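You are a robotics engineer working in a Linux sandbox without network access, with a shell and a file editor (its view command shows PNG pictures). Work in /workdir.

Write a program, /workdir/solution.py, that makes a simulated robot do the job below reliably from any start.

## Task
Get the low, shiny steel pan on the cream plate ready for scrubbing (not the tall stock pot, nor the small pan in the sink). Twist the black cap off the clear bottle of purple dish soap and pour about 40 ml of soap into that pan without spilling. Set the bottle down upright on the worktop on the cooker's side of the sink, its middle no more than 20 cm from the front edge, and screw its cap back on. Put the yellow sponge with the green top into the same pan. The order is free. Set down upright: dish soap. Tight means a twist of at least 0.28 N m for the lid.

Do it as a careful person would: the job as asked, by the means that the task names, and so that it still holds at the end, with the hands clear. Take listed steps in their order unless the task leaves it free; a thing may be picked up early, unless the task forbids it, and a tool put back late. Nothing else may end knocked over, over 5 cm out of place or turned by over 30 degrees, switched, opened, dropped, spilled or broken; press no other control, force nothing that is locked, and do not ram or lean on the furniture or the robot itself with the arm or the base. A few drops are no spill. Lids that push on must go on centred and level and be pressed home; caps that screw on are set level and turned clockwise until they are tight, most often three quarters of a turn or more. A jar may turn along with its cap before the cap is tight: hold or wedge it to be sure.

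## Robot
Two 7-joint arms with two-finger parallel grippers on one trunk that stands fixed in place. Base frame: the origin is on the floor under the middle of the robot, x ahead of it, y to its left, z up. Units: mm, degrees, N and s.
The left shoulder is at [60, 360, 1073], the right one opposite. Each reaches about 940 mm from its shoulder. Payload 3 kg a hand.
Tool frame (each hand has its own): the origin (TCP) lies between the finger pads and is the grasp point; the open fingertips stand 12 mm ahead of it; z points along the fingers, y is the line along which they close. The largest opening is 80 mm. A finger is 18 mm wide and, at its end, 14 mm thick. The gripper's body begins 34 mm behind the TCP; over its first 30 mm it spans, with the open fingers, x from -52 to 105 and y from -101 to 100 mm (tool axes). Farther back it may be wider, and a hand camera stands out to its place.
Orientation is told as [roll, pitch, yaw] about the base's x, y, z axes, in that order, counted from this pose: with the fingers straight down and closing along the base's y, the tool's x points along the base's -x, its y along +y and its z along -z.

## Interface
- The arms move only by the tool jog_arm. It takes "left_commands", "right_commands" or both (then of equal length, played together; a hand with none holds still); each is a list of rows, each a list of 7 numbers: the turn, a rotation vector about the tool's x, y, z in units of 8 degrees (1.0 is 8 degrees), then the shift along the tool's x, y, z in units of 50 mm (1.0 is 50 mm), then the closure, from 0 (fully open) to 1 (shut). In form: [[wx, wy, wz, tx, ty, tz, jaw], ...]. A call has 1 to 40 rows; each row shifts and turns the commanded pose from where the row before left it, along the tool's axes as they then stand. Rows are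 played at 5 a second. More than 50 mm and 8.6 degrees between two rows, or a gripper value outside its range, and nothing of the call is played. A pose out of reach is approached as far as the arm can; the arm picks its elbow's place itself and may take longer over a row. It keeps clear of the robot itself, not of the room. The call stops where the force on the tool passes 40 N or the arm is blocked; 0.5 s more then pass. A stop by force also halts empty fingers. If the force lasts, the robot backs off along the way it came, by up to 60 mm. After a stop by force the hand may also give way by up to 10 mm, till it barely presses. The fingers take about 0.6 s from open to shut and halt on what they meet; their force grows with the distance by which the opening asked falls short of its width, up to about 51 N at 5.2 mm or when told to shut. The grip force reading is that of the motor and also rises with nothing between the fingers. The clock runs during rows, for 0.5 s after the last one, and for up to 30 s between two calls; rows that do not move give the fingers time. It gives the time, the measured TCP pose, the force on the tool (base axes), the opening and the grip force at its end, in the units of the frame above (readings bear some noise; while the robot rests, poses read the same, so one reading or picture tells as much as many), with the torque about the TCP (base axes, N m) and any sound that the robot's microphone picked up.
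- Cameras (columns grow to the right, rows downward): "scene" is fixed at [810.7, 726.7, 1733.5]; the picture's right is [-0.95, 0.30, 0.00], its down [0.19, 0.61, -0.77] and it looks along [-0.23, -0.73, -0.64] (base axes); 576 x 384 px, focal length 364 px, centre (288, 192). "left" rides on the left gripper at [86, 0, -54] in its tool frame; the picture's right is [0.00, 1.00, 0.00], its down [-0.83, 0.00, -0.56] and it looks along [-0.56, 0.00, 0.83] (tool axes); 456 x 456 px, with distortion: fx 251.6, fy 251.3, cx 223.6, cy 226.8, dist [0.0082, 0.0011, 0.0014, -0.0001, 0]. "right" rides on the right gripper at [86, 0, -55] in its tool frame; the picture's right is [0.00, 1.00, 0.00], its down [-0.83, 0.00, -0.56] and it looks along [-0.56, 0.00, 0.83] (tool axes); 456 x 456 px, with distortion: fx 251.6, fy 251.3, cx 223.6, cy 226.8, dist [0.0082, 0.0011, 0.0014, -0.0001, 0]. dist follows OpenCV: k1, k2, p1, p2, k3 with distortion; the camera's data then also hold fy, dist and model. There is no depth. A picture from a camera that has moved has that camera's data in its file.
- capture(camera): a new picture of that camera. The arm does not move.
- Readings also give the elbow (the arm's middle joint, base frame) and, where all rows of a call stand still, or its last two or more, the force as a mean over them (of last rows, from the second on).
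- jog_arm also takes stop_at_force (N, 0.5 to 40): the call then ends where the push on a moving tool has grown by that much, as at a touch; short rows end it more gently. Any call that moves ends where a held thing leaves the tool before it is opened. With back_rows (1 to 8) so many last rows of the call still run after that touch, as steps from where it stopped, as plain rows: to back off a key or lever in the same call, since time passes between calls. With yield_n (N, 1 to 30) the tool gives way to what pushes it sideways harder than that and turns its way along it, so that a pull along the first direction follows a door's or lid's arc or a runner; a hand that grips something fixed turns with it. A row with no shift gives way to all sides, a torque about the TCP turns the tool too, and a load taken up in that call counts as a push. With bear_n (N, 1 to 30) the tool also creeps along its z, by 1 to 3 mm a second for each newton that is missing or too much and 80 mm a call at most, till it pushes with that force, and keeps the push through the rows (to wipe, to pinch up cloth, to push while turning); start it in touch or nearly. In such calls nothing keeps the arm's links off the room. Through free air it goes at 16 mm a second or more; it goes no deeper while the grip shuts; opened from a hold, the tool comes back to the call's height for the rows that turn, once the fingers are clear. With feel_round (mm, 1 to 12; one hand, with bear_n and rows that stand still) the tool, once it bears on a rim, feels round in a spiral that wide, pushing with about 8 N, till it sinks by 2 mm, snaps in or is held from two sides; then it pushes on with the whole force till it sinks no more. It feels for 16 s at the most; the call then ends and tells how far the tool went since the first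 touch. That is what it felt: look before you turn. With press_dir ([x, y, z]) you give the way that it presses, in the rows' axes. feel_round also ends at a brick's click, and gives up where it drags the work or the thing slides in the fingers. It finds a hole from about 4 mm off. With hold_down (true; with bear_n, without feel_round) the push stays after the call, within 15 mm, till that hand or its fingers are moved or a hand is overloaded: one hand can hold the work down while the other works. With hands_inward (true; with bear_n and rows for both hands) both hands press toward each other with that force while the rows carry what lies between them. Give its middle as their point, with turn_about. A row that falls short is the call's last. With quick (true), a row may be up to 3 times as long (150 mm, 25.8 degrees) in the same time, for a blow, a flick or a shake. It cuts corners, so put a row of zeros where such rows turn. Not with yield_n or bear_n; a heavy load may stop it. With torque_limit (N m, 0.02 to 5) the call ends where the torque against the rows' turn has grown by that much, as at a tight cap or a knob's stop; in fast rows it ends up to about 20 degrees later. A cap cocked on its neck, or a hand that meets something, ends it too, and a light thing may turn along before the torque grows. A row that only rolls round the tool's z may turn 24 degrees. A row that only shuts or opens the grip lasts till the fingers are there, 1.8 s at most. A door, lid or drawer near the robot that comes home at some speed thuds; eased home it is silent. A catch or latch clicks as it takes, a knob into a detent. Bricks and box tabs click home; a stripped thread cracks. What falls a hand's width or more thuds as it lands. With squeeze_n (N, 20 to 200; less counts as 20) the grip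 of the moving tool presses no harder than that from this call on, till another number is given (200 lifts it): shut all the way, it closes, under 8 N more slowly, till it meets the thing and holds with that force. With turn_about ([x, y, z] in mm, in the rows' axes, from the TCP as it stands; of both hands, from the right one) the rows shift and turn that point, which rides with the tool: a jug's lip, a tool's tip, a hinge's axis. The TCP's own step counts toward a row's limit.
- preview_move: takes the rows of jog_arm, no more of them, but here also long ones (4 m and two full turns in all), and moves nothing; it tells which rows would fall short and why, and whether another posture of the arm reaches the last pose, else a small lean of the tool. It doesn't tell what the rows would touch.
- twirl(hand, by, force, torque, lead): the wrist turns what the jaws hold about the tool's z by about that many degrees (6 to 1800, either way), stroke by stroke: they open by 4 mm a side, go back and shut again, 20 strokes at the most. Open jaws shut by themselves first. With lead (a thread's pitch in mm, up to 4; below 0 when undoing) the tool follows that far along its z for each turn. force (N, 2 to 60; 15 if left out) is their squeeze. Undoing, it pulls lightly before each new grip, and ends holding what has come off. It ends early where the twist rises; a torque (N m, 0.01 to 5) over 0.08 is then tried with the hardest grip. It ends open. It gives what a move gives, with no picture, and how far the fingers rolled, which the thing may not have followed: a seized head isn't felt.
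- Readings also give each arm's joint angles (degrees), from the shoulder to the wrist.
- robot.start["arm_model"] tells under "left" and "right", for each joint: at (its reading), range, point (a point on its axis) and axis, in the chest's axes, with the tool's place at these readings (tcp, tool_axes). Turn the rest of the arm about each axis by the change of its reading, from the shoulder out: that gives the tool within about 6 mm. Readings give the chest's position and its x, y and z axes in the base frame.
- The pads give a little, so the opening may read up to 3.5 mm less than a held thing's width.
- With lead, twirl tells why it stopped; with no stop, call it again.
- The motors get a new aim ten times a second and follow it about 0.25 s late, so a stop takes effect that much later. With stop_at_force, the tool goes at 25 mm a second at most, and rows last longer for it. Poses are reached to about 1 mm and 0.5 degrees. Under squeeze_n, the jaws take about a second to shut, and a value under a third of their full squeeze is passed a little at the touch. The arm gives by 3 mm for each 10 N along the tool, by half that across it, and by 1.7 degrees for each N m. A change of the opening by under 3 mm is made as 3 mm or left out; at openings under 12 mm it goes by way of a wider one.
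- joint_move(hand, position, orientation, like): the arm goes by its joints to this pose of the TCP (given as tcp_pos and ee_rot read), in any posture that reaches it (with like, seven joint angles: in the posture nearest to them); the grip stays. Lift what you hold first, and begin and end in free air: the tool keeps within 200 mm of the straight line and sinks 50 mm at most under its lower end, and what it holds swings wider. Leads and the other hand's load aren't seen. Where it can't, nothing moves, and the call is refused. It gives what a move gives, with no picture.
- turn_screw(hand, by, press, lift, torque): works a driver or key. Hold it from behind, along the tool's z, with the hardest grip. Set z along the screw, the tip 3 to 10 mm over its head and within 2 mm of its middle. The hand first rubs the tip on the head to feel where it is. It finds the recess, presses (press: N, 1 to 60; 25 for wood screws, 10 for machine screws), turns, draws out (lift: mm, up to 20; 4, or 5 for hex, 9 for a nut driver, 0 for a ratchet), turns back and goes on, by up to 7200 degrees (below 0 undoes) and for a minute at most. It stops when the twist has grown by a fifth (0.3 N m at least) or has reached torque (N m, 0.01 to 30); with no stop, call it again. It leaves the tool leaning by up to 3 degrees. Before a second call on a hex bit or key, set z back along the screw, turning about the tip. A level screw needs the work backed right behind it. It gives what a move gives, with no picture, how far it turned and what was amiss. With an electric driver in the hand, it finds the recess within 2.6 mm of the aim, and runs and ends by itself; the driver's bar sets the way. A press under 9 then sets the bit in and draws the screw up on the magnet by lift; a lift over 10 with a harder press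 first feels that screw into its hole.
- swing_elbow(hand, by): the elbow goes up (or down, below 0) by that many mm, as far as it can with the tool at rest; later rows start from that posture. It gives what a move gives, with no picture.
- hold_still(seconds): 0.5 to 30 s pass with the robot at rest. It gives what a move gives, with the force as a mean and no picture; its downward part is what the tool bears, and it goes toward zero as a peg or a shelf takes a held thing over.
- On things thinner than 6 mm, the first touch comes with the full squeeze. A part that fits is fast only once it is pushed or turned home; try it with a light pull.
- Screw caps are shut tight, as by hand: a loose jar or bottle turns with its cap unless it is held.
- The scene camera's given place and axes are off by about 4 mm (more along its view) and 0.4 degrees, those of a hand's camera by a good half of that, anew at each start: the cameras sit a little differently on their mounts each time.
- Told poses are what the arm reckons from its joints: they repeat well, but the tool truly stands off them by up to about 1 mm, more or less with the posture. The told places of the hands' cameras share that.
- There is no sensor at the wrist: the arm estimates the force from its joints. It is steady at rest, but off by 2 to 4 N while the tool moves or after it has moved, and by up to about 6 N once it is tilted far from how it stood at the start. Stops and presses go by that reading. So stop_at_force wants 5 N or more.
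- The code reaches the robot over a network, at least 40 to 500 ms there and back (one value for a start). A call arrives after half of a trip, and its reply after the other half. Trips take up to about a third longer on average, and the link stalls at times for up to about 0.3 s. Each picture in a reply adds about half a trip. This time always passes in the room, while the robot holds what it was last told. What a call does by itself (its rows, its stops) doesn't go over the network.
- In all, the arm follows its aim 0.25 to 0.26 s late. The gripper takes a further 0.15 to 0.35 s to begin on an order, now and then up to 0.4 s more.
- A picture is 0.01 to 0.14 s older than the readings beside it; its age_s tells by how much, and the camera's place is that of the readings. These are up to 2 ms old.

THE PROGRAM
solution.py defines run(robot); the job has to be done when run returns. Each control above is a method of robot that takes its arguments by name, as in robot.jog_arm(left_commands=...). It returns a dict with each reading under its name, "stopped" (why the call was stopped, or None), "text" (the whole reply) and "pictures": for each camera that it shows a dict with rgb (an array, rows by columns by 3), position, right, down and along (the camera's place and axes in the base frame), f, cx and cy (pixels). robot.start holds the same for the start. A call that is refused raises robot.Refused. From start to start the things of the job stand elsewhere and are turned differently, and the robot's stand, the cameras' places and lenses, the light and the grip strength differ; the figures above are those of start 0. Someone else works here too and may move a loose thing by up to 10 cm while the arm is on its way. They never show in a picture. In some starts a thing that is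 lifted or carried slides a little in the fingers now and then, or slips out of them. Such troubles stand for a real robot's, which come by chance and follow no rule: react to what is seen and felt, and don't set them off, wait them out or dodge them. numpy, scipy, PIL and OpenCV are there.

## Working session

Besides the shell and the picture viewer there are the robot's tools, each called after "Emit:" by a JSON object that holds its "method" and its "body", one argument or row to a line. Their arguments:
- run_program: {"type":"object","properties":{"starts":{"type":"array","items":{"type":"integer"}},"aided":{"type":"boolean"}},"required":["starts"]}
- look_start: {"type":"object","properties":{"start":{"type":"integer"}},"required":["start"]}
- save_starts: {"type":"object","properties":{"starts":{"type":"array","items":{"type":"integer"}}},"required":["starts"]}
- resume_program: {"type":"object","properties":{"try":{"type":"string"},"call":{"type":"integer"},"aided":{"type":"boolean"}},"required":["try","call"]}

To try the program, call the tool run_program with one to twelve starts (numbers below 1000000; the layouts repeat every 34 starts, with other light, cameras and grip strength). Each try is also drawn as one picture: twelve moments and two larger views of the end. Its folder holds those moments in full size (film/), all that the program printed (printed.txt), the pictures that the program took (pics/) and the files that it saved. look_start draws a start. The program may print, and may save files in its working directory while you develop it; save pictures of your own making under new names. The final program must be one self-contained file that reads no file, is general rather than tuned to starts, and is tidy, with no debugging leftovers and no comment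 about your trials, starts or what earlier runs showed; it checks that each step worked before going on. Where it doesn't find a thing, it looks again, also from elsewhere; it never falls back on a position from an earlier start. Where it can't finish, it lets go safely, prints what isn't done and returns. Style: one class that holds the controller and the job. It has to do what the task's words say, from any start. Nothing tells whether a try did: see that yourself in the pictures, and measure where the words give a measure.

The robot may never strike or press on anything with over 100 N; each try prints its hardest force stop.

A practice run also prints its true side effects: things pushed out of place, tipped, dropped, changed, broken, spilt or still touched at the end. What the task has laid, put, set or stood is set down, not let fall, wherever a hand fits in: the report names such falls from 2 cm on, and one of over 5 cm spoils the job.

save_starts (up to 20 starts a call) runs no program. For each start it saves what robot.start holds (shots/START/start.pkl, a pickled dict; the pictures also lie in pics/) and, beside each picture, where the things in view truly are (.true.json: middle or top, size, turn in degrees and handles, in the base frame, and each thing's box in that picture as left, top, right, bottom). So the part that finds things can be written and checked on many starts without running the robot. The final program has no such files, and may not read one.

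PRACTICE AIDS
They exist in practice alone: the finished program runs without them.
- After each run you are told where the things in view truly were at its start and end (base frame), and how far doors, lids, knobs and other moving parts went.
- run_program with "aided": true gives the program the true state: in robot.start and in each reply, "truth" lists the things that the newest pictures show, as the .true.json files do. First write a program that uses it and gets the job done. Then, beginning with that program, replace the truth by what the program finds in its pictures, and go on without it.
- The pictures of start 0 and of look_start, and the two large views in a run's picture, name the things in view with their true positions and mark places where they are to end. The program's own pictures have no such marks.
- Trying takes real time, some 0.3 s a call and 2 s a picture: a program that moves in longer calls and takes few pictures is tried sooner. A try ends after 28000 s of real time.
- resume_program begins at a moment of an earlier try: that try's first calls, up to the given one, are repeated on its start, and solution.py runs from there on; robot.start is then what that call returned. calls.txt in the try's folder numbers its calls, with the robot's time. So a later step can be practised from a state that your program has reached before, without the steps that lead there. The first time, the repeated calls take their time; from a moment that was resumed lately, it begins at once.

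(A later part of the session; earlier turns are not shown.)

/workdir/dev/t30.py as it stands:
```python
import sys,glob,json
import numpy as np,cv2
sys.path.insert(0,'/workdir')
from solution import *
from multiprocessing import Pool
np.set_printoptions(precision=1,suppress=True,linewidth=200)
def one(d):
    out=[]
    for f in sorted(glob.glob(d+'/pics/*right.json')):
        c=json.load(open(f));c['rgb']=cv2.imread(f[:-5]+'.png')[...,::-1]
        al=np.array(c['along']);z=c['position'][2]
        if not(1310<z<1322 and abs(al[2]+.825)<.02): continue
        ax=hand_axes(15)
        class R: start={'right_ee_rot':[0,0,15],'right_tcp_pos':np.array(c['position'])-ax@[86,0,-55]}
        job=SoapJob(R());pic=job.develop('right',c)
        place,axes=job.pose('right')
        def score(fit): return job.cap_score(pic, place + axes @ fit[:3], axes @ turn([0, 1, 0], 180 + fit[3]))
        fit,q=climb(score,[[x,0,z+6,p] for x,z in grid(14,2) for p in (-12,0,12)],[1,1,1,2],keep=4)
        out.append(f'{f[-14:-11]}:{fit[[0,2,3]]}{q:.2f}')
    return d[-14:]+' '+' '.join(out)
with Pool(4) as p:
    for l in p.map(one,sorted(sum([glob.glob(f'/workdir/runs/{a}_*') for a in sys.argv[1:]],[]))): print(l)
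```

```bash
cd /workdir && cp dev/final_v4.py solution.py; for d in runs/061_* runs/062_*; do echo == $d; grep -v "joint angles\|elbow\|chest\|^left_" $d/log.txt | cut -c1-260 | head -75; done
```

```text
== runs/061_start310005
taken
[1] look_at_cap jog_arm r t=291.9 p=[542.0, -187.3, 1230.5] r=[-0.1, 0.0, 15.1] F=[1.2, -0.5, -0.7] o=80.0 q=[ 10  -9   9 105   1  84   4]  
[2] look_at_cap capture right #1
       cap [ 545.07 -194.21 1191.03] 0.65
[3] run jog_arm r t=293.9 p=[542.1, -187.4, 1230.7] r=[-0.1, 0.0, 15.1] F=[1.1, -0.4, -0.8] o=56.0 q=[ 10  -9   9 105   1  84   4]  
[4] run jog_arm r t=296.2 p=[544.3, -194.0, 1191.4] r=[-0.1, 0.0, 15.1] F=[1.1, -0.4, -1.2] o=56.0 q=[ 10  -9   8 111   1  78   3]  
[5] run jog_arm r t=297.9 p=[544.8, -194.4, 1191.1] r=[0.0, 0.0, 15.1] F=[0.2, 0.8, -0.7] o=33.0 q=[ 10  -9   8 111   1  78   3]  
[7] run jog_arm r t=300.9 p=[544.8, -194.2, 1190.9] r=[0.2, 0.0, 15.8] F=[0.6, 1.1, -1.1] o=33.0 q=[ 10  -9   8 111   2  78   2]  
[8] run jog_arm r t=302.9 p=[545.0, -194.2, 1190.9] r=[0.3, 0.0, 16.9] F=[0.7, 0.6, -1.3] o=33.0 q=[ 10  -9   8 111   2  78   1]  
[9] run jog_arm r t=304.1 p=[545.0, -194.2, 1191.1] r=[0.4, 0.0, 18.5] F=[0.7, 0.3, -0.7] o=33.0 q=[ 10  -9   8 111   2  78  -1]  
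[10] run jog_arm r t=305.3 p=[545.0, -194.3, 1191.1] r=[0.4, 0.0, 20.0] F=[0.2, 0.3, -0.6] o=33.0 q=[ 10  -9   8 111   2  78  -2]  
[11] run jog_arm r t=306.6 p=[545.0, -194.2, 1191.2] r=[0.4, 0.0, 21.8] F=[0.5, 0.5, -0.2] o=33.0 q=[ 10  -9   8 111   2  78  -4]  
[12] run jog_arm r t=307.8 p=[545.0, -194.2, 1191.2] r=[0.4, 0.0, 23.1] F=[0.1, 0.3, -0.1] o=33.0 q=[ 10  -9   8 111   2  78  -5]  
[13] run jog_arm r t=309.1 p=[544.7, -193.9, 1191.3] r=[0.3, -0.1, 24.7] F=[0.3, -0.1, 0.1] o=33.0 q=[ 10  -9   8 111   2  78  -7]  
[14] run jog_arm r t=310.4 p=[544.7, -194.0, 1191.2] r=[0.3, -0.1, 26.1] F=[0.3, -0.3, 0.1] o=33.0 q=[ 10  -9   8 111   2  78  -8]  
[15] run jog_arm r t=311.6 p=[544.7, -194.0, 1191.2] r=[0.4, -0.1, 27.6] F=[0.1, -0.3, 0.5] o=33.0 q=[ 10  -9   8 111   2  78 -10]  
[16] run jog_arm r t=312.8 p=[544.6, -193.9, 1191.3] r=[0.2, -0.1, 29.6] F=[-0.3, -0.1, 0.1] o=33.0 q=[ 11  -9   8 111   2  78 -12]  
[17] run jog_arm r t=314.1 p=[544.6, -193.9, 1191.3] r=[0.3, -0.1, 30.7] F=[0.3, 0.0, 0.1] o=33.0 q=[ 11  -9   7 111   2  78 -13]  
[18] run jog_arm r t=315.3 p=[544.6, -194.0, 1191.3] r=[0.4, -0.1, 32.3] F=[-0.1, -0.4, -0.2] o=33.0 q=[ 11  -9   7 111   2  78 -15]  
[19] run jog_arm r t=316.6 p=[544.5, -193.8, 1191.3] r=[0.2, -0.1, 34.1] F=[-0.8, -0.3, -0.4] o=33.0 q=[ 11  -9   7 111   1  78 -16]  
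[20] run jog_arm r t=317.8 p=[544.5, -193.9, 1191.3] r=[0.4, -0.1, 35.6] F=[-0.1, -0.8, -0.3] o=33.0 q=[ 11  -9   7 111   2  78 -18]  
[21] run jog_arm r t=319.1 p=[544.5, -193.9, 1191.3] r=[0.2, -0.1, 37.2] F=[-0.5, -0.7, -0.5] o=33.0 q=[ 11  -9   7 111   1  78 -19]  
[22] run jog_arm r t=320.4 p=[544.4, -193.9, 1191.3] r=[0.3, -0.1, 38.6] F=[-0.2, -1.0, -0.5] o=33.0 q=[ 11  -9   7 111   2  78 -21]  
== runs/062_start420061
time_s: 202.0
right_tcp_pos: [587.3, -182.2, 1221.9]
right_ee_rot: [0.0, 0.0, 15.0]
right_force: [-1.0, -0.4, 0.5]
right_wrist_torque: [-0.01, -0.02, 0.02]
right_opening: 33.1
right_grip_force: 42.7
right joints allow a turn about the tool's z of: [110.0, -210.0]
stopped in row 6 (right hand): the force on the tool changed by as much as was asked; the commanded pose now lies on the row's line, as far along as the tool got
[1] run jog_arm r t=210.1 p=[586.0, -179.0, 1194.3] r=[-0.4, -0.2, 14.9] F=[-0.4, -0.2, 0.9] o=33.1 q=[ 10  -1   9 102   0  79   4] !! stopped in row 2 (right hand): it sank and bears again, or is held from two sides; the commanded pose is now the measured one
time_s: 210.1
right_tcp_pos: [586.0, -179.0, 1194.3]
right_ee_rot: [-0.4, -0.2, 14.9]
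right_force: [-0.4, -0.2, 0.9]
right_mean force: [-0.7, -0.99, 6.38]
right_wrist_torque: [-0.08, 0.07, 0.0]
right_opening: 33.1
right_grip_force: 43.1
right joints allow a turn about the tool's z of: [110.0, -210.0]
the right tool went since the first touch: [-1.3, 2.7, -27.1]
stopped in row 2 (right hand): it sank and bears again, or is held from two sides; the commanded pose is now the measured one
[2] run jog_arm r t=211.4 p=[586.0, -179.0, 1194.3] r=[-0.4, -0.2, 14.9] F=[-0.6, -0.8, 0.5] o=33.1 q=[ 10  -1   9 102   0  79   4] !! stopped in row 3 (right hand): the force on the tool changed by as much as was asked; the commanded pose now lies on the row'
, -1.4, 8.7, 102.0, -0.2, 79.2, 4.1]
right joints allow a turn about the tool's z of: [110.0, -210.0]
stopped in row 3 (right hand): the force on the tool changed by as much as was asked; the commanded pose now lies on the row's line, as far along as the tool got
[3] run twirl r t=248.6 p=[585.4, -179.5, 1191.6] r=[0.3, 0.1, 91.6] F=[-1.2, -0.7, 0.9] o=51.7 q=[ 11  -1   8 102   0  79 -73] !! the twist at the wrist rose to the torque asked for 
       ['fingers rolled: 274.0', 'strokes: 5']
 [25.3, 25.2, 15.0, 108.6, 130.9, 50.7, -151.5]
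right_tcp_pos: [585.4, -179.5, 1191.6]
right_ee_rot: [0.3, 0.1, 91.6]
right_force: [-1.2, -0.7, 0.9]
right_mean force: [-1.16, -0.86, 0.87]
right_wrist_torque: [-0.03, -0.04, -0.03]
right_opening: 51.7
right_grip_force: 0.2
fingers rolled: 274.0
strokes: 5
stopped: the twist at the wrist rose to the torque asked for
[4] run jog_arm r t=249.9 p=[585.4, -179.5, 1191.6] r=[0.3, 0.1, 91.6] F=[-1.3, -0.7, 0.8] o=79.4 q=[ 11  -1   8 102   0  79 -73]  
[5] run jog_arm r t=251.2 p=[585.0, -179.2, 1233.8] r=[0.3, 0.1, 91.6] F=[-0.9, -0.5, -0.7] o=79.4 q=[ 11  -1   8  95   0  86 -73]  
[6] look_at_cap jog_arm r t=254.1 p=[585.4, -178.8, 1230.8] r=[0.1, -0.3, 14.8] F=[-2.1, -0.7, 0.6] o=79.4 q=[10 -1  8 96  0 84  4]  
[7] look_at_cap capture right #1
       cap [ 587.57 -177.91 1187.36] 0.62
[8] run jog_arm r t=256.3 p=[584.9, -179.0, 1230.5] r=[0.1, -0.3, 14.8] F=[-1.0, -0.4, 0.3] o=55.5 q=[10 -1  8 97  0 84  4]  
[9] run jog_arm r t=258.6 p=[587.1, -178.1, 1190.9] r=[-0.1, 0.3, 14.8] F=[-1.6, -1.0, 2.3] o=55.5 q=[ 10  -1   8 102   0  79   4]  
[10] run jog_arm r t=260.4 p=[587.2, -178.4, 1191.3] r=[-0.1, 0.2, 14.8] F=[-1.5, -1.8, 0.9] o=32.3 q=[ 10  -1   8 102   0  79   4]  
[12] run jog_arm r t=263.3 p=[587.3, -178.7, 1191.3] r=[-0.1, 0.1, 15.8] F=[0.1, -1.0, 2.9] o=32.3 q=[ 10  -1   8 102   0  79   3]  
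[13] run jog_arm r t=264.6 p=[587.4, -178.8, 1191.2] r=[-0.1, 0.1, 16.9] F=[-1.4, -1.1, 2.3] o=32.3 q=[ 10  -1   8 102   0  79   2]  
[14] run jog_arm r t=265.9 p=[587.4, -178.9, 1191.2] r=[0.0, 0.1, 18.4] F=[-1.6, -0.6, 3.9] o=32.3 q=[ 10  -1   8 102   0  79   0]  
[15] run jog_arm r t=267.2 p=[587.4, -179.0, 1191.2] r=[0.0, 0.1, 20.0] F=[-0.7, -1.5, 3.7] o=32.3 q=[ 10  -1   8 102   0  79  -1]  
[16] run jog_arm r t=268.5 p=[587.3, -179.0, 1191.3] r=[0.0, 0.1, 21.6] F=[-1.5, -0.9, 3.6] o=32.3 q=[ 10  -1   8 102   0  79  -3]  
[17] run jog_arm r t=269.8 p=[587.3, -179.0, 1191.3] r=[0.0, 0.1, 23.1] F=[-0.9, 0.0, 4.1] o=32.3 q=[ 10  -1   8 102   0  79  -4]  
[18] run jog_arm r t=271.1 p=[587.2, -178.9, 1191.3] r=[0.0, 0.1, 24.8] F=[-1.0, -1.7, 4.1] o=32.3 q=[ 10  -1   8 102   0  79  -6]  
[19] run jog_arm r t=272.4 p=[587.2, -178.9, 1191.3] r=[0.1, 0.2, 26.3] F=[-0.4, -1.1, 3.2] o=32.3 q=[ 10  -1   8 102   0  79  -7]  
[20] run jog_arm r t=273.6 p=[587.1, -178.8, 1191.3] r=[0.1, 0.2, 27.7] F=[-1.3, -0.8, 3.8] o=32.3 q=[ 10  -1   8 102   0  79  -9]  
[21] run jog_arm r t=274.9 p=[587.6, -178.4, 1191.4] r=[0.1, 0.3, 29.5] F=[-2.1, -1.3, 2.7] o=32.3 q=[ 10  -1   8 102   0  79 -11]  
[22] run jog_arm r t=276.2 p=[587.3, -178.5, 1191.4] r=[0.1, 0.3, 30.7] F=[-0.8, -0.9, 3.0] o=32.3 q=[ 10  -1   8 102   0  79 -12]  
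[23] run jog_arm r t=277.5 p=[587.1, -178.4, 1191.4] r=[0.1, 0.3, 32.4] F=[-1.0, -1.4, 2.4] o=32.3 q=[ 10  -1   8 102   0  79 -14]  
[24] run jog_arm r t=278.8 p=[587.0, -178.4, 1191.4] r=[0.1, 0.3, 34.0] F=[-1.3, -1.7, 4.1] o=32.3 q=[ 10  -1   8 102   0  79 -15]  
[25] run jog_arm r t=280.1 p=[586.9, -178.4, 1191.4] r=[0.1, 0.3, 35.6] F=[-0.8, -1.6, 4.6] o=32.3 q=[ 10  -1   8 102   0  79 -17]  
[26] run jog_arm r t=281.4 p=[587.4, -178.0, 1191.3] r=[0.1, 0.4, 37.4] F=[-1.9, -1.3, 4.7] o=32.3 q=[ 11  -1   8 102   0  80 -18]  
[27] run jog_arm r t=282.6 p=[587.1, -178.1, 1191.3] r=[0.1, 0.4, 38.6] F=[-1.3, -1.6, 3.6] o=32.3 q=[ 11  -1   8 102   0  80 -20]  
```

```bash
cd /workdir && cmp solution.py dev/final_v4.py && cmp solution.py runs/060_start420061/solution.py && cmp solution.py runs/059_start210003/solution.py && echo "solution.py is the tried version"; grep -n "open(\|truth\|note\|pickle" solution.py; grep -c "^class " solution.py; python dev/t30.py 059 2>&1 | cut -c1-200 | tail -14; python dev/t30.py 060 2>&1 | cut -c1-200 | tail -14
```

```text
solution.py is the tried version
1
59_start210003 046:[ 3.9 -0.1  2.3]0.69 048:[ 3.9 -0.2  2.1]0.70 111:[ 3.6 -0.2  2.2]0.72 119:[3.5 0.  2.1]0.70
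59_start213217 046:[0.3 0.5 0.9]0.73 048:[0.8 1.1 1.1]0.72 107:[0.4 1.  1. ]0.71 115:[0.5 1.4 1.3]0.71 137:[0.2 1.3 1.1]0.72 145:[0.1 0.9 0.8]0.72
59_start216431 048:[-0.1  9.   0.4]0.69 050:[0.6 9.7 1. ]0.70 052:[0.6 9.8 1.1]0.70 071:[-0.3  0.3  2. ]0.72 073:[-0.3  0.3  2. ]0.72 131:[-1.1  0.4  2. ]0.72 139:[-0.9  0.3  1.8]0.72 147:[-1.2  0.4  
59_start219649 046:[-3.2  3.5  1.4]0.72 048:[-3.5  3.7  1.4]0.71 107:[-3.2  3.6  1.6]0.72 115:[-3.6  3.6  1.4]0.74
59_start222871 047:[1.3 1.2 2.2]0.70 049:[1.5 1.  2.1]0.72 108:[-0.1 10.   2. ]0.69 116:[-0.2 10.2  1.9]0.69
59_start226093 046:[13.4  0.   0.3]0.39 048:[-11.2  -6.5  17.8]0.62 069:[15.2 -1.6 -0.9]0.38 078:[-7.2 14.2  0.4]0.41 124:[15.  -1.3 -0.6]0.39 132:[-6.9 14.4  0.1]0.41 150:[0.6 9.4 2. ]0.76 158:[-6.8 
59_start229312 046:[-6.1  6.1  5.7]0.61 048:[-4.2  3.3  1.5]0.76 111:[-4.   3.4  1.7]0.77 119:[-4.3  3.   1.3]0.76
59_start232534 046:[-3.4  2.8  1.2]0.73 048:[-2.9  3.5  1.7]0.73 107:[-3.3  2.9  1.3]0.74 115:[-3.1  3.4  1.5]0.74
59_start235759 046:[-2.5 -0.8  0.6]0.71 048:[-1.9 -0.8  0.7]0.72 111:[-2.4 -0.4  0.8]0.73 119:[-2.3 -0.2  0.9]0.73
59_start238977 048:[ 0.7 -0.1  1.6]0.71 050:[ 0.7 -0.2  1.4]0.72 110:[0.6 0.3 1.8]0.72 118:[ 0.5 -0.2  1.4]0.71
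59_start242191 046:[-3.8  4.3  1.5]0.76 048:[-4.1  4.1  1.6]0.77 107:[-4.2  4.5  1.8]0.77 115:[-3.9  5.   2.2]0.76
59_start245413 046:[ 3.1 -0.7  0.1]0.71 048:[3.6 0.2 0.9]0.72 111:[ 3.2 -0.3  0.5]0.73 119:[3.5 0.2 0.7]0.72
60_start310005 045:[2.3 7.6 1.3]0.75 047:[1.6 6.5 0.6]0.74 111:[1.7 7.1 1. ]0.75 119:[14.8 -2.1 -0.4]0.42
60_start320010 048:[ 1.7 -0.4  1.3]0.75 050:[-8.3  3.9 -1.3]0.43 059:[-2.8  2.1  0.3]0.49 068:[-2.8  2.1  0.3]0.50 126:[-3.   1.9  0.3]0.52 134:[-2.6  2.1 -1.4]0.46 156:[1.3 0.4 1.6]0.73 164:[-5.5  3.
60_start330015 062:[ 2.1 19.5  2.2]0.79 064:[ 1.5 18.6  1.3]0.80 066:[ 2.  19.5  1.7]0.79 082:[2.8 0.1 1.4]0.74 085:[3.5 1.1 2. ]0.75 142:[2.9 0.8 1.8]0.75 150:[2.9 0.9 1.8]0.74
60_start340020 046:[-0.3  4.   1.6]0.71 048:[-16.1  -3.6  18.4]0.65 107:[0.8 3.6 1.7]0.74 115:[-6.1 -6.8 18.5]0.62
60_start350025 048:[ 3.  -0.9  0.8]0.70 050:[ 3.5 -0.2  1. ]0.71 110:[1.  0.9 0.6]0.70 118:[1.  1.1 0.7]0.70
60_start360030 047:[-1.3  3.1  2.4]0.76 049:[-1.2  3.1  2.5]0.77 112:[-1.3  3.2  2.4]0.77 120:[-1.4  3.3  2.4]0.76
60_start370036 054:[-2.   5.5  1. ]0.73 056:[-2.   5.6  1. ]0.73 118:[-2.3  5.6  1. ]0.74 126:[-2.2  5.6  1. ]0.72
60_start380041 046:[ 3.9 -2.7  2.1]0.71 048:[ 4.3 -2.1  2.5]0.71 107:[ 4.  -2.6  2.1]0.72 115:[ 4.1 -1.7  2.8]0.72 137:[ 3.8 -2.2  2.3]0.72 145:[ 3.9 -2.2  2.4]0.72
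60_start390046 046:[1.  2.4 1.7]0.70 048:[1.3 2.8 2. ]0.71 107:[1.  2.1 1.4]0.70 115:[-0.2  3.9  1.9]0.70
60_start400051 046:[-2.2  2.6  0.9]0.72 048:[-1.6  2.5  1.7]0.73 114:[-2.5  2.5  1.2]0.72 122:[-2.   2.4  1.4]0.73
60_start410056 046:[-7.2  3.8 -2.4]0.49 048:[ 2.3 -0.3  0.3]0.68 117:[ 2.1 -0.2  0.5]0.69 125:[-7.2  4.1 -2.2]0.49
60_start420061 046:[-9.6  6.1 -2.2]0.52 048:[-0.5  2.7  1.1]0.69 107:[-0.6  2.8  1.2]0.70 115:[-0.9  2.7  1. ]0.68
```

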